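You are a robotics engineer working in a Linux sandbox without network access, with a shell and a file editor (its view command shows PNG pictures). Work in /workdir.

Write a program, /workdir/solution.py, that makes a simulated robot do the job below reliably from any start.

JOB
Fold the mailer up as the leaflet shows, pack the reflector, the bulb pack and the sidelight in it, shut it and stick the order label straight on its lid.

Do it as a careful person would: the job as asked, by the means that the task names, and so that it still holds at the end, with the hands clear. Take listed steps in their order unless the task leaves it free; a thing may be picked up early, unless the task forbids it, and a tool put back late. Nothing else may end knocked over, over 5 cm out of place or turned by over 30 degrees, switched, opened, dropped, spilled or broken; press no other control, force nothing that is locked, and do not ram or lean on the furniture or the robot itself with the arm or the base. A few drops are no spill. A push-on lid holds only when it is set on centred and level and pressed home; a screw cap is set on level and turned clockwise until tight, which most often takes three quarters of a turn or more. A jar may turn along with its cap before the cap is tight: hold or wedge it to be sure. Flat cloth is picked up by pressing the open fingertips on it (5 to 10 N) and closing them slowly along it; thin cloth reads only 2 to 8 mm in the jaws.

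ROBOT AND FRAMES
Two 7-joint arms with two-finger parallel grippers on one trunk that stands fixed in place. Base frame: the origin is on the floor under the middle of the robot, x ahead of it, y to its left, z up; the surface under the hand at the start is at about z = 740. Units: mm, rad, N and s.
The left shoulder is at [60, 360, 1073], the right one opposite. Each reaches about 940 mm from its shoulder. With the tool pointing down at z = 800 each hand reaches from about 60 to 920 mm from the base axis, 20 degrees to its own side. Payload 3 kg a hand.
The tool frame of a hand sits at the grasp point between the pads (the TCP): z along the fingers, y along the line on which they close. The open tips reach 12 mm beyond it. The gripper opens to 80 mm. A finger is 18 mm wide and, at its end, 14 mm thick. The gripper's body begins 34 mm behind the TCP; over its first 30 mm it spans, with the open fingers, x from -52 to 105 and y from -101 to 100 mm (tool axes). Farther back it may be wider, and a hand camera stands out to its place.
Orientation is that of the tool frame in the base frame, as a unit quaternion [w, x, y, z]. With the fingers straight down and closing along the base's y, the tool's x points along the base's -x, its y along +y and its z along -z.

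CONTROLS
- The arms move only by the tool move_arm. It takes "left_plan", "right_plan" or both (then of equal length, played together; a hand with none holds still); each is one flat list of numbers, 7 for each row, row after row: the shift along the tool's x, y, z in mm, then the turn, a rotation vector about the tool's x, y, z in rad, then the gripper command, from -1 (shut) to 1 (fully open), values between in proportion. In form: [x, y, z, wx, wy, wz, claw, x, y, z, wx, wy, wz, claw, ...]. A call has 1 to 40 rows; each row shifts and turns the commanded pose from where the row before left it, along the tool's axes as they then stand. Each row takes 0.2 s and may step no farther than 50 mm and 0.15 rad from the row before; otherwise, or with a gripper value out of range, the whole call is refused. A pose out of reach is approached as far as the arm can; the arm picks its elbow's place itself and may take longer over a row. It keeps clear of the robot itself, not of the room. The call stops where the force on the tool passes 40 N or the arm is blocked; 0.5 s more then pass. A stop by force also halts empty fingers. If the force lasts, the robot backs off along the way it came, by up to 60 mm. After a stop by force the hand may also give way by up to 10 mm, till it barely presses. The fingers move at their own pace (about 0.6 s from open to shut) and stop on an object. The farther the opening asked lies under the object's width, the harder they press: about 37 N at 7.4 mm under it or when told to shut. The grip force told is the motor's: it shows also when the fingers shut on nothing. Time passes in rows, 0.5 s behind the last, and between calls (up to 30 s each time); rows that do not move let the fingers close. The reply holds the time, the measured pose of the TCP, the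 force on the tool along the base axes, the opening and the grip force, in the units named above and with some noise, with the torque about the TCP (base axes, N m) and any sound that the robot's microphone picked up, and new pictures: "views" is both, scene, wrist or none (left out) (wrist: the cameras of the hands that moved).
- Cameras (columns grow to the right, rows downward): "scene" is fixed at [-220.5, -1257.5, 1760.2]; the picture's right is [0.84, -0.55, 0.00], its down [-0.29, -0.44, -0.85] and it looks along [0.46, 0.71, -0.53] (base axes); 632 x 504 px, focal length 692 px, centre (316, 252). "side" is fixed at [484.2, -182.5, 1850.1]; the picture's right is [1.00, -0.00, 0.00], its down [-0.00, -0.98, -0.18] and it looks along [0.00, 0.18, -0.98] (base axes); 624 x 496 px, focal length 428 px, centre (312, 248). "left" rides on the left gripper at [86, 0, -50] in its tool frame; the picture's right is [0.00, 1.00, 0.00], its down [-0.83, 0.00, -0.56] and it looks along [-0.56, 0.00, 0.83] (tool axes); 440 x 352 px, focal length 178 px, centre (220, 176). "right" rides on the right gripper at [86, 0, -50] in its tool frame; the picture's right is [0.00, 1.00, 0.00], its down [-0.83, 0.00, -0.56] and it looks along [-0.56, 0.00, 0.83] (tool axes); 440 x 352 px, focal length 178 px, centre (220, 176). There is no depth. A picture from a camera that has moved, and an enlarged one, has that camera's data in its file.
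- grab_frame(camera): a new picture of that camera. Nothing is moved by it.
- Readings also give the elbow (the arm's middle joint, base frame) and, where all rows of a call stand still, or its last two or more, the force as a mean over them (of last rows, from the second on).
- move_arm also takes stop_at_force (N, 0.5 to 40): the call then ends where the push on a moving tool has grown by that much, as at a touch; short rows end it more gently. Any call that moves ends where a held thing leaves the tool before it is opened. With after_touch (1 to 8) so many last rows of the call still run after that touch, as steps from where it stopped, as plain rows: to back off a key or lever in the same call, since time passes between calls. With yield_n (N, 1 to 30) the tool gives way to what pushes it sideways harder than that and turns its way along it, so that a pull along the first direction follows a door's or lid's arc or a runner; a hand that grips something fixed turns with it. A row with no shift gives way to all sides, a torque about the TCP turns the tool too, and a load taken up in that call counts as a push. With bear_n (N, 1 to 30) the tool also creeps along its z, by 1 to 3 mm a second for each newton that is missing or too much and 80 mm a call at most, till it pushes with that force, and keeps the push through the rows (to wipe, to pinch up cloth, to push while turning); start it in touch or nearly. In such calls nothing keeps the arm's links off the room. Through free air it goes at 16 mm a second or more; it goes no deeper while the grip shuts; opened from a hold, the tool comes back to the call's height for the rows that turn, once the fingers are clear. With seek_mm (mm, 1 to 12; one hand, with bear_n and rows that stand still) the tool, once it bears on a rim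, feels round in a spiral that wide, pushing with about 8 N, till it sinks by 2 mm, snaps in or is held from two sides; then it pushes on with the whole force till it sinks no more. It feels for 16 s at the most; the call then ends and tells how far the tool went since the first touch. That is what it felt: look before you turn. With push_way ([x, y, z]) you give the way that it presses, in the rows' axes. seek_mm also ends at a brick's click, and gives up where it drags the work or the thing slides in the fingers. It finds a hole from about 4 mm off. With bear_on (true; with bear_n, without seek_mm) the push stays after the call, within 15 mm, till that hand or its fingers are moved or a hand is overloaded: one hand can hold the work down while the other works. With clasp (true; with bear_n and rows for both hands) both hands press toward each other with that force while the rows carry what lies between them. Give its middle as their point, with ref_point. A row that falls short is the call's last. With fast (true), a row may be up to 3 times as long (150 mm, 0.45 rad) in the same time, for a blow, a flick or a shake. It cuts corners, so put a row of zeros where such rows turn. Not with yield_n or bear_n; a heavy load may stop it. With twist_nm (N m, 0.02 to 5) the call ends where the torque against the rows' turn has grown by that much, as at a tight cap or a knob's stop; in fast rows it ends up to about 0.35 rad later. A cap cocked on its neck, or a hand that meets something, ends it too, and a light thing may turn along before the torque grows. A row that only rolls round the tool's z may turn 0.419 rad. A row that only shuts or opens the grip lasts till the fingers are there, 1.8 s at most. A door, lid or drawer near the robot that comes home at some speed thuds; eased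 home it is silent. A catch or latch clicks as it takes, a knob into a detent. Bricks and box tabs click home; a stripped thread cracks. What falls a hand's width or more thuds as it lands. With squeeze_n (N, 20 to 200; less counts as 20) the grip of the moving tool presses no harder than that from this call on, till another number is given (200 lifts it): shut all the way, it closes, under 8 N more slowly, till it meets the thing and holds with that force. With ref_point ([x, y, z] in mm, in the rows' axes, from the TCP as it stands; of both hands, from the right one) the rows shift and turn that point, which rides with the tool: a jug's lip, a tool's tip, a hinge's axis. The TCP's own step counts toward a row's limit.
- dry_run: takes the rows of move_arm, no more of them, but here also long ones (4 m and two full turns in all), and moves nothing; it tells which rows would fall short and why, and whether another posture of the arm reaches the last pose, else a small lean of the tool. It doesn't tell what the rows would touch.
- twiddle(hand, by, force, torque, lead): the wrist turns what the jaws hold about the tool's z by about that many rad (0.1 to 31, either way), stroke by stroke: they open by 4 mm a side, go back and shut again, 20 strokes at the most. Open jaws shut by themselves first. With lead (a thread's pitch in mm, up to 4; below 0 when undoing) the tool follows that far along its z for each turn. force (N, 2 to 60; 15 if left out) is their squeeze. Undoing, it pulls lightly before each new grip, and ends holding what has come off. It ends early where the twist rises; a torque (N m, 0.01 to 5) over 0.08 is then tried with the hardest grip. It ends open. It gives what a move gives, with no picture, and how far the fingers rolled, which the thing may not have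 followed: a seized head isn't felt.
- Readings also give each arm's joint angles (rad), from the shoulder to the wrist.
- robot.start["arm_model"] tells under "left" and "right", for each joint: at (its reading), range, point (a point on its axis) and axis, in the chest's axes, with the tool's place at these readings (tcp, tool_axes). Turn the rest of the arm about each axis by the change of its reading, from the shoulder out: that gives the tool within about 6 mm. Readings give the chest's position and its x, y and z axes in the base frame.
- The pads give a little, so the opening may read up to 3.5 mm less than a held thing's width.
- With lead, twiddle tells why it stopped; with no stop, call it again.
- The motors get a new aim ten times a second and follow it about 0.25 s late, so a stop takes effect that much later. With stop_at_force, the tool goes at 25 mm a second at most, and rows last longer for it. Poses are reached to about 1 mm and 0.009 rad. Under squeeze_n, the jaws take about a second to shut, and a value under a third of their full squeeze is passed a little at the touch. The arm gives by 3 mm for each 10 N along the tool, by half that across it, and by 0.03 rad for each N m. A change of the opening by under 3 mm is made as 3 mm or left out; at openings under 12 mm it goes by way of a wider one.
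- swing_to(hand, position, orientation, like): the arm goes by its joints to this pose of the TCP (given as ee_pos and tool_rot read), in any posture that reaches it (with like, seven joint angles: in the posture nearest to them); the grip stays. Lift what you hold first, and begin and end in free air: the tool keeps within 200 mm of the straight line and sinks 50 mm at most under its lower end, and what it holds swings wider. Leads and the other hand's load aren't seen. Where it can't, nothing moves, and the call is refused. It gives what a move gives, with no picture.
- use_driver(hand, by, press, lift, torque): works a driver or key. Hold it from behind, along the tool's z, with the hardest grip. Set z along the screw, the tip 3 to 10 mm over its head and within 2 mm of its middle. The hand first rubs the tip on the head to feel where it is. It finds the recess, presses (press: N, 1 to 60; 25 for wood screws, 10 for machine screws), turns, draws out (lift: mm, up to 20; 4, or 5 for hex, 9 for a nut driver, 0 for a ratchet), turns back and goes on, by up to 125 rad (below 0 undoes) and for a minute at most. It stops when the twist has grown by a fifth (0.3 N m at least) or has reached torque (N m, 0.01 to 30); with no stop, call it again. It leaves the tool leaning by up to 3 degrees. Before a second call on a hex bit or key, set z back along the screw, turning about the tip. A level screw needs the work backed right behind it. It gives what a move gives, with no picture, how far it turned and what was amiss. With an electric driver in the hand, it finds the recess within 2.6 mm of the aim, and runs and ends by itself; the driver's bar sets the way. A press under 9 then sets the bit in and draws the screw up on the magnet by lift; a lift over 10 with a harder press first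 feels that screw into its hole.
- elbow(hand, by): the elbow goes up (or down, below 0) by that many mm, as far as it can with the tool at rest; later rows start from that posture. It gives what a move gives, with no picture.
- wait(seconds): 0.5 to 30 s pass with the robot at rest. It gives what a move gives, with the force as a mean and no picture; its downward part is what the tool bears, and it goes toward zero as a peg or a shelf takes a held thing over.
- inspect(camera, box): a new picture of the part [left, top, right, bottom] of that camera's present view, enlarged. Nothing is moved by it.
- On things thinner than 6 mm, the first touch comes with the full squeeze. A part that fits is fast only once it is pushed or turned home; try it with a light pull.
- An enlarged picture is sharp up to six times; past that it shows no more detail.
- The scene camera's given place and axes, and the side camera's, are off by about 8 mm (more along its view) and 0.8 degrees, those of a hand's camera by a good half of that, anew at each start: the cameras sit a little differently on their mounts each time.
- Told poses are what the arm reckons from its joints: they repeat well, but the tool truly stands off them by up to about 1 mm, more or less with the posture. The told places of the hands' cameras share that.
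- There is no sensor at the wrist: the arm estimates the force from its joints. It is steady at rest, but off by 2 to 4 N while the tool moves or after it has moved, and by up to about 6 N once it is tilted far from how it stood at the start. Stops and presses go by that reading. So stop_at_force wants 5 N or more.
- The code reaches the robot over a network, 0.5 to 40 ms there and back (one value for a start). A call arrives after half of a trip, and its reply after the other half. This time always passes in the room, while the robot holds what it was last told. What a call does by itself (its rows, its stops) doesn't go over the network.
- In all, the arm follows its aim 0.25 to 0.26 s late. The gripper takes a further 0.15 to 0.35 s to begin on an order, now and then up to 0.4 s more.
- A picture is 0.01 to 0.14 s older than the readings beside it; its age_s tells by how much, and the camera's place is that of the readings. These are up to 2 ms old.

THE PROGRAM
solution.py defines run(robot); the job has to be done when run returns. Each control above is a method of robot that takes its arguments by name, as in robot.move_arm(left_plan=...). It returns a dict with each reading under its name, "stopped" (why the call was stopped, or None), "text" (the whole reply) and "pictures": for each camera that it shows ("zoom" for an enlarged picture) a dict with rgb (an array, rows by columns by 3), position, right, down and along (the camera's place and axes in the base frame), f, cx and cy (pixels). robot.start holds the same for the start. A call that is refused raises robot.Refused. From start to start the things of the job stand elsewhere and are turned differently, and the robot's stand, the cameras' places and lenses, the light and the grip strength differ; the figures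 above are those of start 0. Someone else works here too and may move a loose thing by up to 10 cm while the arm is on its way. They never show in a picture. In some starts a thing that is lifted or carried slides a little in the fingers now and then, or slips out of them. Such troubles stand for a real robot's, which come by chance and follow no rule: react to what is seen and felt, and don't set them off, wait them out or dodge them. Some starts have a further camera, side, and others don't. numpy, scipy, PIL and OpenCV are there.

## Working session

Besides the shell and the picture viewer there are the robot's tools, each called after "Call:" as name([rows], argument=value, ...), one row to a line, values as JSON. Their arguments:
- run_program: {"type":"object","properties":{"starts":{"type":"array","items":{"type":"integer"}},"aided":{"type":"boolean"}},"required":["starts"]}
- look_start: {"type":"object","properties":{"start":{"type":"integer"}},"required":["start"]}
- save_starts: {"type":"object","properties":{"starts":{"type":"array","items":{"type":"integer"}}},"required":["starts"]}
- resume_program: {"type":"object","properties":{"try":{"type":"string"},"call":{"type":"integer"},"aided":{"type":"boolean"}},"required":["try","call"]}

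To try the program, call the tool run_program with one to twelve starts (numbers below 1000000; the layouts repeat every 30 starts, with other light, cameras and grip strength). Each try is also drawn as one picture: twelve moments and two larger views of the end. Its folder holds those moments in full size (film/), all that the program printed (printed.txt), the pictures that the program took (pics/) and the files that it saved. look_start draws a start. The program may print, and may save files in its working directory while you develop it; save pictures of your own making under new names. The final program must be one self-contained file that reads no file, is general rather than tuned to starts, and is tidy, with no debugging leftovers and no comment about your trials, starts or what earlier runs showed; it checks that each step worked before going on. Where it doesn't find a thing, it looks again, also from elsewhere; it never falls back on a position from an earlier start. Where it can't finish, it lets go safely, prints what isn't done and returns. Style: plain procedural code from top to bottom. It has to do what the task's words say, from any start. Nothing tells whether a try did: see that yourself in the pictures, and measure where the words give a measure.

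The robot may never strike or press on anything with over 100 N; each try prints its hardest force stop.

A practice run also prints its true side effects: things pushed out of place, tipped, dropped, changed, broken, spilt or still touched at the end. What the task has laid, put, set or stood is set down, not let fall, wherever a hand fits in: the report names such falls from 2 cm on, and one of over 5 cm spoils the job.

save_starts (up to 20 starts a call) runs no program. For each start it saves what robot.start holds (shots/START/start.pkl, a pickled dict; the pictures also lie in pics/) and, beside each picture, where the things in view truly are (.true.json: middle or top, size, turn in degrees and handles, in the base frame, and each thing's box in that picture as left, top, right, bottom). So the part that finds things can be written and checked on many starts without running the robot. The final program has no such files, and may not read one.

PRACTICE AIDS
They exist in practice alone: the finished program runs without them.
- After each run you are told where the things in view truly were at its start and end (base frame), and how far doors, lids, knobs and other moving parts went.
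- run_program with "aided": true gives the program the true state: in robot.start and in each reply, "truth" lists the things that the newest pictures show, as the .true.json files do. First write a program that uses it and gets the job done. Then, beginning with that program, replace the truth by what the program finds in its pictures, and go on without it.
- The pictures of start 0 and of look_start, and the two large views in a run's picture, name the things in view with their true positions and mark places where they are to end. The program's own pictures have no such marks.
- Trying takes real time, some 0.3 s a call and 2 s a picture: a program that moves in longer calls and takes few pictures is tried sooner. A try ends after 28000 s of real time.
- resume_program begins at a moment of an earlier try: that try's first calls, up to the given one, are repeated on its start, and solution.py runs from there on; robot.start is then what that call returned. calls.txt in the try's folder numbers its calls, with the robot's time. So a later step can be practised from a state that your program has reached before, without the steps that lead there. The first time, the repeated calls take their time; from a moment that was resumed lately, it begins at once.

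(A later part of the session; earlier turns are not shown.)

```bash
cd /workdir && ls && wc -l src/*.py solution.py && cat mk.sh && cat src/main.py && cat src/job.py
```

```text
__pycache__
ed.py
geo.py
last.sh
lib0.py
lib1.py
logs.sh
mk.sh
mock.py
mont.py
pics
rect.py
res.sh
runs
shots
solution.py
src
start0
tmp
   240 src/core.py
    70 src/dev.py
   105 src/job.py
    81 src/look.py
    12 src/main.py
   130 src/move_things.py
   116 src/plan.py
   211 src/see.py
   397 src/steps.py
  1362 solution.py
  2724 total
cd /workdir/src; cat core.py see.py plan.py dev.py look.py move_things.py steps.py job.py main.py > ../solution.py; python3 -m py_compile ../solution.py


def run(robot):
    begin(robot); S['quiet'] = 1
    if not worked(lambda: (survey(), choose_places(), log(S['crosswise'], S['facing']), clear_the_way(), save('cleared'))):
        return
    for name, stage, *args in STAGES:
        for attempt in range(2):
            ok = worked(stage, *args); log('STAGE', name, ok); angles()
            if ok or not (worked(get_clear) and worked(look_at_mailer)): break
        save(name)
        if not ok: break


def bring_to(place):
    """Slides the mailer to `place`, unless it stands there."""
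    for _ in range(3):
        if np.abs(S['mailer'][:2] - place[:2]).max() < 20 and abs(S['mailer'][2] - place[2]) < 8:
            return
        carry('left', place)
        look_at_mailer()
    raise Trouble('the mailer could not be slid to its place')


def get_clear():
    """Lets go, draws the hands out of the work and takes them aside."""
    for hand in sorted(HANDS, key=lambda hand: -S['aim'][hand][0][2]):
        worked(grip, hand, max(S['aim'][hand][2], width(hand) + 15))
        if S['aim'][hand][0][2] < S['table'] + 240:
            worked(move, hand, [backed(S['aim'][hand], 60)], step=15)
            worked(withdraw, hand, 280)
    rest(*HANDS)


def front_wall():
    if not lay_crosswise():
        return False
    fold_front_wall()
    S['folded'].add('front wall')
    return is_bare(look_at_mailer(), (-60, -30, 30, 60), (-68,), (3,))


def back_wall():
    bring_to(S['crosswise'])
    lift_flap_edge()
    raise_back_wall()
    withdraw('left', 280, (0, 50, 40))
    S['folded'].add('back wall')
    return is_bare(look_at_mailer(), (-50, 0, 50), (150, 190), (3,))


def ears(hand):
    bring_to(S['facing'])
    take_front_wall(other(hand))
    fold_front_ear(hand)
    fold_back_ear(hand)
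    views = look_from({hand: on_mailer((150, 0, 180), attitude(0), 80, side=-SIDE[hand])})
    let_go_front_wall(other(hand))
    look_at_mailer()
    return all(is_bare(views, (105, 115, 125), (y,), (35, 42), -SIDE[hand]) for y in (-54, 54))


def side_wall(hand):
    bring_to(S['facing'])
    take_front_wall(other(hand))
    clicked = fold_side_wall(hand)
    S['folded'].add(hand + ' wall')
    return is_bare(look_at_mailer(), (115, 150), (-30, 0, 30), (3,), -SIDE[hand]) and clicked


def is_packed(name):
    inside = placed(S['goods'][name][:2] - S['mailer'][:2], (0, 0, -S['mailer'][2]))
    log(f"  packed#{S['n']}", name, inside.round())  # DEV
    return bool(np.all(np.abs(inside) < (80, 50)))


def pack(name, *spot):
    for _ in range(8):
        if take_good('left', name):
            look_at_mailer(['right'])
            put_in(name, *spot)
        if is_packed(name):
            rest('left')
            return True
    return False


def wing(hand):
    hold_box(other(hand))
    fold_wing(hand)
    let_go_box(other(hand))
    return is_bare(look_at_mailer(), (100, 110, 120), (54,), (110, 130), -SIDE[hand])


def shut():
    hold_box('left')
    fold_flap('right')
    shut_lid('right')
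    let_go_box('left')
    S['folded'].add('lid')
    return is_bare(look_at_mailer(), (-76, 76), (-30, -10, 10), (85, 91))


def label():
    take_label()
    stick_label()
    wanted = vec(*placed((20, 0), S['mailer']), S['mailer'][2])
    place, share = refine(look_at_mailer(), 'label', edges_of(LABEL, (64, 64)), wanted, (14, 6, 3))
    log('  label fit', (place - wanted).round(1), round(share, 2))  # DEV
    return bool(share > 0.3 and abs(place[2] - S['mailer'][2]) < 6)


STAGES = [('the front wall', front_wall), ('the back wall', back_wall), ('the right ears', ears, 'right'), ('the left ears', ears, 'left'),
          ('the left side wall', side_wall, 'left'), ('the right side wall', side_wall, 'right'), 
          ('the reflector', pack, 'reflector', -44.5, 2.5, 18.5, 17), ('the bulb pack', pack, 'bulb pack', 38, 4, 18, -12),
          ('the sidelight', pack, 'sidelight', -6, 4, 24, 0), ('the left wing', wing, 'left'), ('the right wing', wing, 'right'),
          ('shutting', shut), ('the label', label)]
```

```bash
cd /workdir && cat src/core.py src/dev.py
```

```text
import heapq
import re

import cv2
import numpy as np
from scipy.optimize import least_squares
from scipy.spatial.transform import Rotation

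HANDS = ('left', 'right')
SIDE = {'left': 1, 'right': -1}
S = {}


class Trouble(Exception):
    """A step did not work."""


def worked(action, *arguments, **options):
    """Does the action; False if it met trouble or tells so itself."""
    try:
        return action(*arguments, **options) is not False
    except (Trouble, S['robot'].Refused) as trouble:
        print(f'{action.__name__}: {trouble}')
        log('TROUBLE', action.__name__, trouble)  # DEV
        return False


def vec(*numbers):
    return np.array(numbers, float)


def sin(a):
    return np.sin(np.radians(a))


def cos(a):
    return np.cos(np.radians(a))


def wrap(a, middle=0.0, period=360.0):
    return (a - middle + period / 2) % period - period / 2 + middle


def heading(v):
    return np.degrees(np.arctan2(v[1], v[0]))


def rot_x(a):
    return np.array([[1, 0, 0], [0, cos(a), -sin(a)], [0, sin(a), cos(a)]])


def rot_y(a):
    return np.array([[cos(a), 0, sin(a)], [0, 1, 0], [-sin(a), 0, cos(a)]])


def rot_z(a):
    return np.array([[cos(a), -sin(a), 0], [sin(a), cos(a), 0], [0, 0, 1]])


def attitude(camera, lean=0.0, toward=0.0):
    """Fingers down, the camera at the heading `camera`, the wrist leant by `lean` to the heading `toward`."""
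    return rot_z(toward) @ rot_y(lean) @ rot_z(camera - toward) @ np.diag([1.0, -1, -1])


def split_attitude(hand, R):
    """The camera's heading, within the range of this hand's wrist, and the lean as a level vector."""
    lean, toward = np.degrees(np.arccos(np.clip(-R[2, 2], -1, 1))), heading(-R[:, 2])
    upright = rot_z(toward) @ rot_y(-lean) @ rot_z(-toward) @ R
    middle = SIDE[hand] * (120 + 60 * min(1, max(0, SIDE[hand] * lean * sin(toward) / 20)))
    return vec(wrap(heading(upright[:, 0]), middle), lean * cos(toward), lean * sin(toward))


def measured(hand):
    w, x, y, z = S['reading'][hand + '_tool_rot']
    return vec(*S['reading'][hand + '_ee_pos']), Rotation.from_quat([x, y, z, w]).as_matrix()


def force(hand):
    return vec(*S['reading'][hand + '_contact_force'])


def width(hand):
    return S['reading'][hand + '_width']


def order(control, **arguments):
    S['reading'] = getattr(S['robot'], control)(**arguments)
    S['clicks'] += 'click' in S['reading']['text']
    S['n'] += 1  # DEV
    return S['reading']


def fill_in(hand, way, step, turn):
    """The poses (position, axes, opening) of `way`, with so many between them that each is one row."""
    p0, R0, _ = S['aim'][hand]
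    poses = []
    for p1, R1, opening in way:
        spin = Rotation.from_matrix(R0.T @ R1).as_rotvec()
        n = int(max(1, np.ceil(np.linalg.norm(p1 - p0) / step - 1e-6), np.ceil(np.linalg.norm(spin) / turn)))
        poses += [(p0 + (p1 - p0) * t, R0 @ Rotation.from_rotvec(spin * t).as_matrix(), opening)
                  for t in np.arange(1, n + 1) / n]
        p0, R0 = p1, R1
    return poses


def plan_for(hand, poses):
    plan = []
    for (p0, R0, _), (p1, R1, opening) in zip([S['aim'][hand]] + poses, poses):
        plan += [*(R0.T @ (p1 - p0)), *Rotation.from_matrix(R0.T @ R1).as_rotvec(), np.clip(opening / 40 - 1, -1, 1)]
    return [float(x) for x in plan]


def move_both(ways, step=45.0, turn=0.14, jolts=2):
    """Moves the hands along their ways together, and goes on after so many stops; one more is a Trouble."""
    while ways:
        ways = {hand: fill_in(hand, way, step, turn) for hand, way in ways.items()}
        count = max(len(way) for way in ways.values())
        ways = {hand: way + way[-1:] * (count - len(way)) for hand, way in ways.items()}
        done = min(count, 40)
        reply = order('move_arm', **{hand + '_plan': plan_for(hand, way[:done]) for hand, way in ways.items()})
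        stop, short = reply['stopped'], 'out of reach' in reply['text']
        row = re.search(r'(?:stopped in|the arm can:) row (\d+)', reply['text'])
        done = min(done, int(row.group(1))) if row else done
        if stop:
            ways = {hand: ways.get(hand, [S['aim'][hand]] * count) for hand in HANDS}
        for hand, way in ways.items():
            S['aim'][hand] = way[done - 1]
            note(hand)  # DEV
            if stop or short:
                S['aim'][hand] = (*measured(hand), way[done - 1][2])
        jolts -= short or 'left the tool' not in (stop or 'left the tool')
        if jolts < 0 or short and done == count and any(np.linalg.norm(S['aim'][hand][0] - way[-1][0]) > 15 for hand, way in ways.items()):
            raise Trouble('a pose is out of reach' if short else 'the arm met something')
        done = max(done - 2, 0) if stop else done
        ways = {hand: way[done:] for hand, way in ways.items() if done < count}


def move(hand, way, **options):
    move_both({hand: way}, **options)


def lower(hand, pose):
    """Goes slowly to `pose`, or as far as a light touch."""
    order('move_arm', **{hand + '_plan': plan_for(hand, fill_in(hand, [pose], 5, 0.1))}, stop_at_force=10)
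    note(hand)  # DEV
    S['aim'] = {either: (*measured(either), S['aim'][either][2]) for either in HANDS} if S['reading']['stopped'] else {**S['aim'], hand: pose}


def grip(hand, opening, **options):
    move(hand, [(*S['aim'][hand][:2], opening)], **options)


def shifted(pose, by, opening=None):
    return pose[0] + vec(*by), pose[1], pose[2] if opening is None else opening


def backed(pose, distance):
    return shifted(pose, -distance * pose[1][:, 2])


def way_over(hand, pose, height):
    """A way up to `height` over the table, across with the wrist turning within its range, and down to `pose`."""
    p0, R0, opening = S['aim'][hand]
    a, b = (vec(p[0], p[1], max(p[2], S['table'] + height)) for p in (p0, pose[0]))
    start, end = split_attitude(hand, R0), split_attitude(hand, pose[1])
    n = int(max(np.linalg.norm(b - a) / 42, np.linalg.norm(end - start) / 7.2)) + 1
    way = [(a, R0, opening)]
    for t in np.arange(1, n + 1) / n:
        camera, *lean = start + (end - start) * t
        way.append((a + (b - a) * t, attitude(camera, np.hypot(*lean), heading(lean)), pose[2]))
    return way + [pose]


def travel_both(poses, height):
    """Takes the hands through free air to their poses, and sets the reckoning of these by the readings."""
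    move_both({hand: way_over(hand, pose, height) for hand, pose in poses.items()})
    for hand, (aim, axes, opening) in poses.items():
        p, R = measured(hand)
        if not S.get('mute'): log(f"    drift#{S['n']}", hand[0], (aim - p).round(1), (1000 * Rotation.from_matrix(axes @ R.T).as_rotvec()).round())  # DEV
        S['aim'][hand] = (p + np.clip((aim - p) / 2, -0.5, 0.5), axes if np.trace(R.T @ axes) > 2.9998 else R, opening)


def travel(hand, pose, height=120.0):
    travel_both({hand: pose}, height)


def rest_pose(hand):
    return vec(490, S['mailer'][1] + 340 * SIDE[hand], S['table'] + 290), attitude(180), 80


def rest(*hands):
    """Takes the hands out to their sides, and unwinds an arm that has twisted itself."""
    travel_both({hand: rest_pose(hand) for hand in hands}, 290)
    for hand in hands:
        joints = vec(*S['reading'][hand + '_joint angles'])
        if np.abs(joints[[0, 2, 4]]).max() > 1.2 or joints[5] < 0:
            log('  unwind', hand, joints)  # DEV
            worked(order, 'swing_to', hand=hand, position=S['reading'][hand + '_ee_pos'], orientation=S['reading'][hand + '_tool_rot'],
                   like=[0, -0.25, 0, 2.45, 0, 0.95, 0])
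            S['aim'] = {hand: (*measured(hand), S['aim'][hand][2]) for hand in HANDS}


def feel_table(poses):
    """Touches the table with fingertips that stand on it at `poses`, and tells how much higher it is for each hand."""
    move_both({hand: [shifted(pose, (0, 0, 3))] for hand, pose in poses.items()})
    for hand in poses:
        p, R, opening = S['aim'][hand]
        S['aim'][hand] = (vec(p[0], p[1], measured(hand)[0][2]), R, opening)
    move_both({hand: [shifted(pose, (0, 0, -1.2))] for hand, pose in poses.items()}, step=1.2)
    heights = {hand: measured(hand)[0][2] - pose[0][2] for hand, pose in poses.items()}
    log('    table', [round(float(z), 1) for z in heights.values()])  # DEV
    move_both({hand: [shifted(pose, (0, 0, 3.5))] for hand, pose in poses.items()})
    if max(heights.values()) > 2:
        raise Trouble('a finger came down on the card')
    return heights


def press(hand, way, newtons, free):
    """Goes on along `way` till the hand presses with that force; `free` is what it read in free air."""
    for _ in range(4):
        missing = newtons + (force(hand) - free) @ way
        if missing < 2:
            break
        move(hand, [shifted(S['aim'][hand], way * min(missing / 3, 2.5))])


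def on_mailer(point, R, opening, finger=(0, 0, 12), side=1):
    """The pose that puts the tool's point `finger` at `point` of the mailer's frame; side -1 mirrors it."""
    x, y, yaw = S['mailer']
    p = vec(*point) - R @ vec(*finger)
    if side < 0:
        p, R = p * vec(-1, 1, 1), np.diag([-1.0, 1, 1]) @ R @ np.diag([1.0, -1, 1])
    return vec(x, y, S['table']) + rot_z(yaw) @ p, rot_z(yaw) @ R, opening


def along(table, step):
    """The rows of `table`, filled in so that its first column goes in steps of `step` at the most."""
    table = np.array(table, float)
    keys = np.linspace(table[0, 0], table[-1, 0], int(np.ceil((table[-1, 0] - table[0, 0]) / step)) + 1)
    return np.stack([np.interp(keys, table[:, 0], column) for column in table.T], 1)


LOG = open('log.txt', 'w')
def log(*a): print(*a, file=LOG, flush=True)
def note(h):
    r = S['reading']; p, R = measured(h)
    ex = [l for l in r['text'].split('\n') if not (l.startswith(('left_', 'right_', 'chest', 't:', 'truth', 'stopped in', 'stops so')) or 'allow a turn' in l)]
    x, y, yaw = S.get('mailer', (0, 0, 0)); Q = rot_z(-yaw)
    q = Q @ (p + 12 * R[:, 2] - vec(x, y, S['table'])); F = Q @ force(h); e = Q @ (S['aim'][h][0] - p)
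    f = lambda v: ' '.join('%.0f' % x for x in v); g = lambda v: ' '.join('%.1f' % x for x in v)
    if S.get('quiet') and not r['stopped'] and not ex and np.linalg.norm(F) < 5: return
    log(f"#{S['n']} t{r['t']:.0f} {h[0]} p {f(q)} e {g(e)} F {f(F)} w{width(h):.0f}", *(['q', g(r[h + '_joint angles'])] if S.get('joints') or 'reach' in r['text'] else []), (r['stopped'] or '')[:75], *[e[:200] for e in ex])
def truth(cams=('side',)):
    T = {}
    for c in cams:
        S['n'] += 1
        T.update({t['name']: t for t in S['robot'].grab_frame(camera=c).get('truth', [])})
    return T
SHORT = lambda n: ''.join(w[0] for w in n.split()[1:])
def angles(cams=('side',), tag=''):
    if not S.get('aided') or S.get('mute'): return
    T = truth(S.get('watch', cams if 'side' in S['cams'] else ('scene',))); m = T.get('mailer')
    log(f"   #{S['n']}", tag, m and (*[round(x) for x in m['centre'][:2]], round(m['yaw']), m['tilt']), ' '.join(f"{SHORT(n)}={t['now']:.0f}" for n, t in sorted(T.items()) if 'now' in t and abs(t['now']) > 1.5))
    return T
def exact(T):
    m = T['mailer']; yaw = m['yaw']; c = vec(*m['centre'][:2])
    S['mailer'] = (c[0], c[1], yaw)
def zoom_at(cam, P, half):
    c = S['cams'][cam]
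    d = np.array(P, float) - np.array(c['position']); z = d @ np.array(c['along'])
    u = c['cx'] + c['f'] * (d @ np.array(c['right'])) / z; v = c['cy'] + c['f'] * (d @ np.array(c['down'])) / z
    r = c['f'] * half / z; H, W = c['rgb'].shape[:2]; S['n'] += 1
    return S['robot'].inspect(camera=cam, box=[float(b) for b in [max(0, u - r * 1.25), max(0, v - r), min(W, u + r * 1.25), min(H, v + r)]])
def shot(cam='scene', at=(0, 0, 60), half=170):
    if cam not in S['cams']:
        S['n'] += 1; S['cams'][cam] = S['robot'].grab_frame(camera=cam)['pictures'][cam]
    r = zoom_at(cam, on_mailer(at, np.eye(3), 0, (0, 0, 0))[0], half)
    T = {t['name']: t for t in r.get('truth', [])}; m = T.get('mailer')
    log(f"    shot#{S['n']}", m and (m['centre'], m['yaw'], m['tilt']), ' '.join(f"{SHORT(n)}={t['now']:.0f}" for n, t in sorted(T.items()) if 'now' in t and abs(t['now']) > 1.5))
    return T
def begin(robot, n=0):
    np.set_printoptions(precision=2, suppress=True, linewidth=250); np.seterr(all='ignore')
    S.update(aided='truth' in robot.start, folded=set(), grey={}, mount={h: np.zeros(6) for h in HANDS}, clicks=0, robot=robot, reading=robot.start, n=n, table=740.0, cams={k: v for k, v in robot.start.get('pictures', {}).items() if k in ('scene', 'side')})
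    S['aim'] = {h: (*measured(h), width(h)) for h in HANDS}


def save(tag):
    log(f"SAVE {tag} n={S['n']}", repr({k: (np.round(v, 2).tolist() if isinstance(v, np.ndarray) else v) for k, v in S.items() if k in ('mailer', 'folded')}))
    import pickle
    pickle.dump({k: v for k, v in S.items() if k not in ('robot', 'reading', 'cams')}, open(f"state_{S['n']}.pkl", 'wb'))

def local(t):
    x, y, yaw = S['mailer']
    return (rot_z(-yaw) @ (vec(*t['centre']) - vec(x, y, S['table']))).round(), round(wrap(t['yaw'] - yaw)), t.get('tilt')
def goods():
    if S.get('aided'):
        T = truth(('side', 'left') if 'side' in S['cams'] else ('scene', 'left')); log('   goods', *[f"{n[0]} {local(T[n])}" for n in GOODS if n in T])
def lab():
    if S.get('aided'):
        T = truth(('scene', 'right')); t = T.get('order label'); log(f"   lab#{S['n']}", t and (t['centre'], t['yaw'], local(t), t['foot_top_z']))
def tab(hand, tag=''):
    if not S.get('aided'): return
    T = truth(S.get('watch', ('side', hand) if 'side' in S['cams'] else ('scene', hand))); a = [T.get(f'mailer {hand} {n}', {}).get('now', np.nan) for n in ('outer wall', 'wall top', 'inner wall')]
    c = np.cumsum(a); L = vec(63, 6.8, 63.8); p, R = measured(hand); x, y, yaw = S['mailer']; q = rot_z(-yaw) @ (p + 12 * R[:, 2] - vec(x, y, S['table'])); F = rot_z(-yaw) @ force(hand)
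    m = T.get('mailer'); dx = m and (rot_z(-yaw) @ (vec(*m['centre']) - vec(x, y, 0)))[0]
    log(f"   tab#{S['n']}", tag, a, 'X %.1f z %.1f' % (88.2 + L @ cos(c), 1.5 + L @ sin(c)), 'tip %.1f %.1f' % (abs(q[0]), q[2]), 'w%.1f' % width(hand), F.round(), 'T%.2f' % (rot_z(-yaw) @ vec(*S['reading'][hand + '_wrist_torque']))[1], 'g%.0f' % S['reading'][hand + '_grip_force'], 'clicks', S['clicks'], 'box %.0f' % (dx or 0))
def true_error(place):
    if not S.get('aided'): return ''
    m = {t['name']: t for t in S.get('last_truth', [])}.get('mailer')
    return m and ('err', (rot_z(-place[2]) @ vec(*(place[:2] - m['centre'][:2]), 0))[:2].round(1), round(wrap(place[2] - m['yaw']), 1))
```

```bash
cd /workdir && cat src/steps.py
```

```text
def press_down(hand, point, R, opening, height=120.0, side=1):
    """Presses the fingertips on the card at `point`, which holds the mailer on the table."""
    lowest = vec(6 * -np.sign(round(R[2, 0], 2)), 0, 9)
    touch = on_mailer((*point, 6), R, opening, lowest, side)
    travel(hand, shifted(touch, (0, 0, 8)), height)
    free = force(hand)
    move(hand, [shifted(touch, (0, 0, -4))], step=2)
    press(hand, vec(0, 0, -1), 14, free)


def withdraw(hand, height=130.0, away=(0, 0, 10)):
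    """Takes the hand `away` from the work, up, and out to its own side."""
    p, R, opening = shifted(S['aim'][hand], away)
    z = max(p[2], S['table'] + height)
    aside = vec(np.clip(p[0], 480, 650), S['mailer'][1] + 310 * SIDE[hand], z)
    move(hand, [(p, R, opening), (vec(p[0], p[1], z), R, opening), (aside, R, opening)])


def inner_corner(R, inward, opening=80):
    """The outer tip corner of the finger that stands toward `inward`, in tool axes."""
    return vec(0, np.sign(R[:, 1] @ vec(*inward)) * (opening / 2 + 13.5), 12)


def fold_front_wall():
    press_down('left', (25, 26), attitude(270, 42, 90), 50)

    def at(y, z, lean=0.0):
        R = attitude(180, lean, 270)
        return on_mailer((-50, y, z), R, 80, inner_corner(R, (0, 1, 0)))

    travel('right', at(-120, 8))
    table = feel_table({'right': at(-120, 0)})['right']
    move('right', [at(-119, table + 1), at(-111.5, table + 0.6)], step=1.5)
    arc = along([(3, 60.5, 0), (60, 60, 0), (100, 59.5, 12), (125, 61, 14), (147, 62.5, 14)], 4)
    move('right', [at(-51.5 - r * cos(a) + 1.2 * sin(a), 1.5 + r * sin(a) - 1.2 * cos(a), lean) for a, r, lean in arc])
    angles()  # DEV
    order('wait', seconds=8)
    move('right', [at(-10, 60, 14), at(-60, 80, 8), at(-90, 90)], step=15)
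    withdraw('left')


def lift_flap_edge():
    press_down('right', (-40, 170), attitude(55, 42, 235), 40)
    R = attitude(180)

    def at(y, z):
        return on_mailer((40, y, z), R, 80, inner_corner(R, (0, -1, 0)))

    travel('left', at(277, 8))
    table = feel_table({'left': at(277, 0)})['left']
    move('left', [at(275, table + 1), at(267, table + 0.6)], step=1.5)
    move('left', [at(214.2 + 53 * cos(a) + 1.2 * sin(a), 1.5 + 53 * sin(a) - 1.2 * cos(a)) for a in range(4, 53, 4)])
    angles()  # DEV
    order('wait', seconds=3)
    move('left', [at(265, 44), at(285, 42), at(320, 50)], step=8)
    move('right', [shifted(S['aim']['right'], (0, 0, 12)), backed(shifted(S['aim']['right'], (0, 0, 12)), 50)])
    withdraw('right')


def raise_back_wall():
    press_down('right', (-188, 0), attitude(180), 66)

    def under(x, y, z, lean):
        return on_mailer((x, y, z), attitude(90, lean, 90), 12, (-9, 0, 12))

    travel('left', under(-30, 286, 12, 22))
    move('left', [under(-30, 277, 9, 24), under(-30, 260, 9, 24)], step=6)
    lift = along([(0, 260, 9, 24), (2, 257, 18, 33), (5, 251, 36, 43), (8, 243, 56, 52), (11, 232, 70, 58)], 1)
    slide = along([(0, 232, 70, 58), (9, 202, 74, 61), (18, 180, 87, 68), (27, 158, 94, 72), (36, 136, 90, 70),
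                   (45, 112, 80, 64), (54, 90, 68, 58), (60, 74, 61, 53)], 1)
    arc = along([(72, 60, 50), (85, 56, 44), (100, 55, 33), (120, 55, 22), (143, 55, 12)], 4)
    way = [under(-30, *row[1:]) for row in lift]
    way += [under(-55 + 22 * abs((k + 1) % 6 - 3), y, z, lean) for k, y, z, lean in slide]
    way += [under(0, 51.5 + r * cos(a), r * sin(a), lean) for a, r, lean in arc]
    move('left', way[:40])
    angles()  # DEV
    move('left', way[40:])
    angles()  # DEV
    order('wait', seconds=8)
    move('left', way[-1:72:-2])
    angles()  # DEV
    withdraw('right')


def other(hand):
    return HANDS[1 - HANDS.index(hand)]


def leant(camera, x, y):
    return attitude(camera, np.hypot(x, y), heading((x, y)))


def wall_grip(hand, opening, z=45.0, y=0.0, tilt=0.0, aside=25.0):
    """The hold on the front wall; the hand stands and leans `aside`, and `tilt` lifts the far end of the mailer."""
    edge = vec(88.2, 0, 0)
    point = edge + rot_y(tilt) @ (vec(30 + aside, y - 53.5, z) - edge)
    return on_mailer(point, rot_y(tilt) @ rot_x(2.6) @ attitude(0, aside, 0), opening, side=-SIDE[hand])


def take_front_wall(hand, aside=25.0):
    def at(opening, y):
        return wall_grip(hand, opening, y=y, aside=aside)

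    travel(hand, backed(at(40, -30), 40), 250)
    move(hand, [backed(at(40, -3), 35), at(40, -3), at(0, -1), at(0, -1), at(0, 0)], step=15)
    log('   wall width', width(hand))  # DEV


def let_go_front_wall(hand):
    pose = shifted(S['aim'][hand], (0, 0, 0), 30)
    clear = backed(pose, 32)
    move(hand, [pose] * 4 + [clear, shifted(clear, rot_z(S['mailer'][2]) @ (0, -30, 15))], step=15)


def carry(hand, goal):
    """Slides the mailer by its front wall to the place (x, y, yaw)."""
    take_front_wall(hand, 0)
    start = vec(*S['mailer'])
    n = int(max(np.linalg.norm(goal[:2] - start[:2]) / 15, abs(goal[2] - start[2]) / 5)) + 1
    way = []
    for t in np.arange(n + 1) / n:
        S['mailer'] = start + (goal - start) * t
        way.append(wall_grip(hand, 0, 46.5, aside=0))
    move(hand, way + [wall_grip(hand, 0, 44, aside=0)])
    let_go_front_wall(hand)


def fold_front_ear(hand):
    side = -SIDE[hand]

    def at(a, z=26.0):
        off = 1.5 + 9 * abs(cos(a)) + 6.75 * abs(sin(a))
        r = np.interp(a, (0, 60, 100, 155), (36, 36, 41, 34))
        point = (85 + r * cos(a) + off * sin(a), -51.5 + r * sin(a) - off * cos(a), z)
        R = attitude(270)
        return on_mailer(point, R, 80, vec(0, 46.75 * np.sign(R[:, 1] @ vec(-1, 0, 0)), 12), side)

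    travel(hand, at(-35, 80), 130)
    move(hand, [at(-35)] + [at(a) for a in range(-25, 156, 10)], step=20)
    angles()  # DEV
    order('wait', seconds=8)
    move(hand, [at(140), at(125), at(110), at(95), at(95, 90)], step=20)
    angles()  # DEV


def fold_back_ear(hand):
    side = -SIDE[hand]
    table = [(-10, 1, 36, -8, 124, 86, 36), (15, -8, 38, -3, 127, 63, 38), (40, -16, 41, 2, 119, 39, 41),
             (65, -50, 40, -13, 108, 30, 41), (90, -83, 40, -29, 92, 29, 41), (125, -100, 46, -31, 72, 26, 42), (158, -98, 37, -32, 57, 36, 38)]
    way = [on_mailer(row[4:], leant(*row[1:4]), 63, (0, -38.25, 12), side) for row in along(table, 5)]
    travel(hand, shifted(way[0], (0, SIDE[hand] * 70, 10), 80), 200)
    move(hand, [shifted(way[0], (0, 0, 0), 80)], step=20)
    move(hand, way, step=20)
    angles()  # DEV
    order('wait', seconds=8)
    move(hand, way[-1:18:-2])
    angles()  # DEV
    withdraw(hand, 200)


def fold_side_wall(hand):
    holder = other(hand)

    def at(x, z, camera, lean, opening):
        """The inner finger's tip at (x, z)."""
        return on_mailer((x, -8, z), rot_x(8 * (camera - 180) / 90) @ attitude(camera, lean, 0), opening, (0, opening / 2, 12), -SIDE[hand])

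    def astride(z, lean, opening):
        """The outer finger's tip on the outer wall at the height z."""
        return on_mailer((90.3, -8, z), rot_x(8) @ attitude(270, lean, 0), opening, (0, -opening / 2, 12), -SIDE[hand])

    travel(hand, at(245, 20, 180, 48, 0), 240)
    move(holder, [wall_grip(holder, 0, tilt=7)], turn=0.03)
    angles()  # DEV
    move(hand, [at(235, 11, 180, 48, 0), at(202, 11, 180, 48, 0)], step=12)
    move_both({hand: [at(202 - k, 11 + 5.5 * k, 180, 49, 0) for k in range(1, 6)],
               holder: [wall_grip(holder, 0, 45 - 0.4 * k, tilt=7 - 1.4 * k) for k in range(1, 6)]})
    angles()  # DEV
    curl = along([(0, 197, 38, 180, 50, 0), (4, 178, 64, 180, 50, 0), (8, 157, 84, 200, 50, 0), (14, 135, 93, 240, 50, 0),
                  (19, 110, 96, 270, 50, 0), (23, 90, 99, 270, 50, 49), (27, 59, 93, 270, 50, 49)], 1)
    move(hand, [at(*row[1:]) for row in curl])
    angles()  # DEV
    let_go_front_wall(holder)
    angles()  # DEV
    push_lid_upright(holder)
    roll = along([(0, 55, 50, 49), (6, 42, 35, 45), (11, 37, 20, 38), (15, 32, 8, 30.5), (18, 29, 0, 23)], 1)
    way = [astride(*row[1:]) for row in roll]
    move(hand, way[:14])
    order('wait', seconds=5)
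    move(hand, way[14:])
    locked = any(lock_side_wall(hand) for _ in range(4))
    move(hand, [backed(S['aim'][hand], 70)[:2] + (22,)], step=15)
    move(holder, [shifted(S['aim'][holder], (20, 0, 70))])
    withdraw(holder, 260)
    withdraw(hand, 250, (0, 60 * SIDE[hand], 10))
    return locked


def lock_side_wall(hand):
    """Clamps the two layers and rocks the hand inward, which levers the tab into its slot; the palm presses it home."""
    def at(z, lean, opening):
        return on_mailer((85, -8, z), rot_x(8) @ attitude(270, lean, 0), opening, (0, 0, 0), -SIDE[hand])

    clicks = S['clicks']
    move(hand, [at(41, -3, 26), at(40, -8, 27)] + [at(40, -8, 0)] * 3)
    move(hand, [at(40, 0, 0)], turn=0.04)
    grip(hand, 15)
    grip(hand, 0)
    tab(hand, 'shut')  # DEV
    move(hand, [at(38.5, -17, 0)], turn=0.03)
    tab(hand, 'pried')  # DEV
    grip(hand, 18)
    move(hand, [at(38, 0, 15), at(36, 0, 14), at(33, 0, 14), at(29, 0, 14)])
    tab(hand, 'home')  # DEV
    return S['clicks'] > clicks or measured(hand)[0][2] < S['table'] + 34.4


def push_lid_upright(hand):
    """Pushes the back wall upright by the flap, so that its ears pass under the tops of the side walls."""
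    def at(y, z):
        return on_mailer((28, y, z), attitude(0, 40, 0), 0, side=-SIDE[hand])

    travel(hand, at(185, 240), 250)
    move(hand, [at(185, 172), at(150, 178), at(100, 186), at(60, 188), at(44, 188)], step=12)
    angles()  # DEV


def put_in(name, x, y, z, lean):
    """Carries the held thing low to the side of the mailer, over its wall and down into it, unless it slides in the fingers."""
    def at(x, y, z, lean=0.0, opening=0):
        return on_mailer((x, y - 8, z), rot_x(7) @ rot_y(lean) @ attitude(270), opening)

    travel('left', at(-270, -15, 26), 38)
    if sits_well('left', name):
        travel('left', at(x, -18, 88, lean), 100)
        opening = width('left') + 8
        if sits_well('left', name) and worked(move, 'left', [at(x, y, 82, lean), at(x, y, z + 22, lean)], step=20, jolts=0):
            lower('left', at(x, y, z, lean))
            angles()  # DEV
            move('left', [shifted(S['aim']['left'], (0, 0, 0), opening)] * 3 + [at(x, y, 80, lean, opening), at(x, -25, 92, lean, opening)], step=20)
            goods()  # DEV
            travel('left', at(-270, -25, 92, 0, 80), 104)
            S['goods'][name] = vec(*placed((x, y), S['mailer']), 0)
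            S['goods'][name] = search_good('left', name)
            return
        travel('left', at(-270, -15, 26), 115)
    set_down('left', name, vec(*placed((-270, -15), S['mailer']), 0))


def from_side(hand, point, opening, finger):
    return on_mailer(point, attitude(180, 77, 0), opening, finger, -SIDE[hand])


def hold_box(hand):
    """Presses the fingertips on the top of the side wall."""
    touch = from_side(hand, (86, -10, 66), 44, (-9, 0, 12))
    travel(hand, shifted(touch, (0, 35 * SIDE[hand], 12)), 130)
    move(hand, [shifted(touch, (0, 0, 5))] * 2, step=12)
    free = force(hand)
    move(hand, [shifted(touch, (0, 0, -2.5))], step=2.5)
    press(hand, vec(0, 0, -1), 12, free)


def let_go_box(hand):
    pose = S['aim'][hand]
    move(hand, [shifted(pose, (0, y * SIDE[hand], z)) for y, z in ((0, 5), (8, 10), (70, 30))], step=20)


def fold_wing(hand):
    def at(a, r, opening):
        corner = opening / 2 + 13.5 * (a < 90)
        point = (77.2 + r * cos(a) + 1.5 * sin(a), 54 - r * sin(a) + 1.5 * cos(a), 98)
        R = attitude(180, 77, 0)
        return from_side(hand, point, opening, (0, corner * np.sign(R[:, 1] @ vec(0, -1, 0)), 12))

    out = along([(-25, 36, 40), (85, 36, 40)], 10)
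    back = along([(95, 24, 40), (115, 30, 34), (135, 32, 26), (155, 32, 16.5)], 5)
    first = at(*out[0])
    travel(hand, shifted(first, (0, 50 * SIDE[hand], 10)), 130)
    move(hand, [at(*row) for row in out], step=20)
    angles()  # DEV
    move(hand, [at(*row) for row in back])
    angles()  # DEV
    order('wait', seconds=8)
    move(hand, [at(*row[:2], row[2] + 6) for row in back[::-2]] + [backed(at(*back[0][:2], 46), 50)], step=15)
    angles()  # DEV


def over_lid(hand, y, z, lean, opening, depth=12):
    """The hand astride lid and flap, with the point `depth` of its rear finger's face at (y, z)."""
    return on_mailer((12, y, z), rot_x(lean) @ attitude(0), opening, (0, -opening / 2, depth), -SIDE[hand])


def fold_flap(hand):
    """Presses the flap over with the palm, while the fingers keep it from slipping away."""
    travel(hand, over_lid(hand, 85, 240, 0, 80), 250)
    press = [over_lid(hand, y, z, 0, opening, -34) for y, z, opening in ((85, 222, 80), (72, 205, 80), (58, 180, 80), (54, 167, 80), (54, 167, 63))]
    move(hand, press, step=8)
    angles()  # DEV
    tilt = [over_lid(hand, 53.5, 166.5, lean, 63, -34) for lean in range(6, 49, 6)]
    move(hand, tilt)
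    angles()  # DEV
    order('wait', seconds=8)
    move(hand, tilt[::-1] + [over_lid(hand, 55, 170, 0, 80, -34)])
    angles()  # DEV


def shut_lid(hand):
    opening = 44

    def push(lid, reach, lean):
        """The rear fingertip on the lid."""
        return over_lid(hand, *(vec(51.5, 64.5) + rot_z(lid)[:2, :2] @ vec(1.0, reach)), lean, opening)

    def tuck(lid, flap):
        """The front fingertip on the flap, and the rear one just over the lid."""
        tip = vec(0, 99.7) + rot_z(flap)[:2, :2] @ vec(1.0, 30)
        lean = max(0, lid - np.degrees(np.arccos((2.0 - tip[0]) / opening)))
        y, z = vec(51.5, 64.5) + rot_z(lid)[:2, :2] @ tip + opening * vec(cos(lean), sin(lean))
        return over_lid(hand, y, z, lean, opening)

    first = tuck(0, 78)
    move(hand, [shifted(S['aim'][hand], (0, 0, 62)), shifted(first, (0, 0, 12)), shifted(first, (0, 0, 12))], step=20)
    for part in ([(0, 78), (10, 90), (34, 96)], [(34, 96), (50, 113)], [(50, 113), (58, 113), (66, 109)]):
        move(hand, [tuck(*row) for row in along(part, 2.5)])
        angles()  # DEV
    move(hand, [push(*row) for row in along([(67, 60, 19), (72, 60, 12), (78, 60, 2), (87, 60, -8)], 1.5)])
    angles()  # DEV
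    for press in (0, 1.5, 3):
        move(hand, [shifted(push(90, 60, -8), (0, 0, -press))], step=2)
        angles()  # DEV
    move(hand, [shifted(push(90, 60, -8), (0, 0, 60))], step=5)
    angles()  # DEV


def label_grip(opening, shift=(0, 0, 0), lean=59.0):
    """The pinch on the near right corner of the label."""
    turn = rot_z(S['label'][2])
    R = turn @ attitude(270, lean, 0)
    return lifted(S['label'][:2], LABEL_HEIGHT) + turn @ (vec(22, -19, 0) + vec(*shift)) - 12 * R[:, 2], R, opening


def take_label():
    travel('right', label_grip(80, (0, 10, 85), 25), 200)
    order('wait', seconds=0.5)
    place, share = refine([snapshot('right')], 'label', edges_of(LABEL, (LABEL_HEIGHT,) * 2), S['label'], (14, 6, 3))
    log(f"  label#{S['n']}", place.round(1), (place - S['label']).round(1), round(share, 2))  # DEV
    S['label'] = place
    move('right', [label_grip(30, (50, 0, 60), 45), label_grip(30, (35, 0, 4))], step=20)
    move('right', [label_grip(30)], step=8)
    move('right', [label_grip(0, (0, 0, z)) for z in (0, 0, 1, 2, 3, 3, 3)])
    lab()  # DEV
    move('right', [label_grip(0, (0, 0, 15)), label_grip(0, (0, 0, 60))], step=4)
    lab()  # DEV


def held_label_error():
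    """Where the label hangs over the lid, and where it should hang; it slopes down from the fingers."""
    edges = edges_of(LABEL * (cos(35), 1), (103, 103))
    edges[:, 4:] += edges[:, :1] * sin(35) / cos(35)
    wanted = vec(*placed((13, 0), S['mailer']), S['mailer'][2])
    seen, share = refine(look_from({'left': on_mailer((-35, -29, 275), attitude(180), 80)}), 'label', edges, wanted, (16, 8, 4, 2))
    log('  held label', (seen - wanted).round(1), round(share, 2))  # DEV
    if share < 0.3:
        raise Trouble('the label is not in the fingers')
    return seen, wanted


def stick_label():
    def held(x, z, opening=0):
        p, R, _ = on_mailer((x, -19, 66 + z), attitude(270, 59, 0), opening)
        turn = rot_z(wanted[2] - seen[2])
        return turn @ (p - vec(*seen[:2], 0)) + vec(*wanted[:2], 0), turn @ R, opening

    def on_lid(x, z, opening=12):
        return on_mailer((x, 0, 66 + z), attitude(180, 25, 180), opening, (9, 0, 12))

    seen = wanted = np.zeros(3)
    travel('right', held(31.5, 50), 140)
    seen, wanted = held_label_error()
    lab()  # DEV
    move('left', [on_mailer((-150, 0, 200), attitude(180, 25, 180), 12)])
    move('right', [held(31.5, 50), held(32, 35), held(35.5, 26), held(38, 19)], step=3)
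    lab()  # DEV
    travel('left', on_lid(-9, 20), 100)
    move('left', [on_lid(-9, 4), on_lid(-9, -2)], step=4)
    lab()  # DEV
    move('right', [held(38, 19, 13)] * 4)
    move('right', [held(57, 22, 13), held(82, 34, 13)], step=4)
    lab()  # DEV
    withdraw('right', 150)
    for x in (-9, 10, 30, 50):
        move('left', [shifted(S['aim']['left'], (0, 0, 14)), on_lid(x, 12, 22), on_lid(x, 12, 22), on_lid(x, 3, 22), on_lid(x, -2, 22)], step=10)
    lab()  # DEV
    withdraw('left', 150)
```

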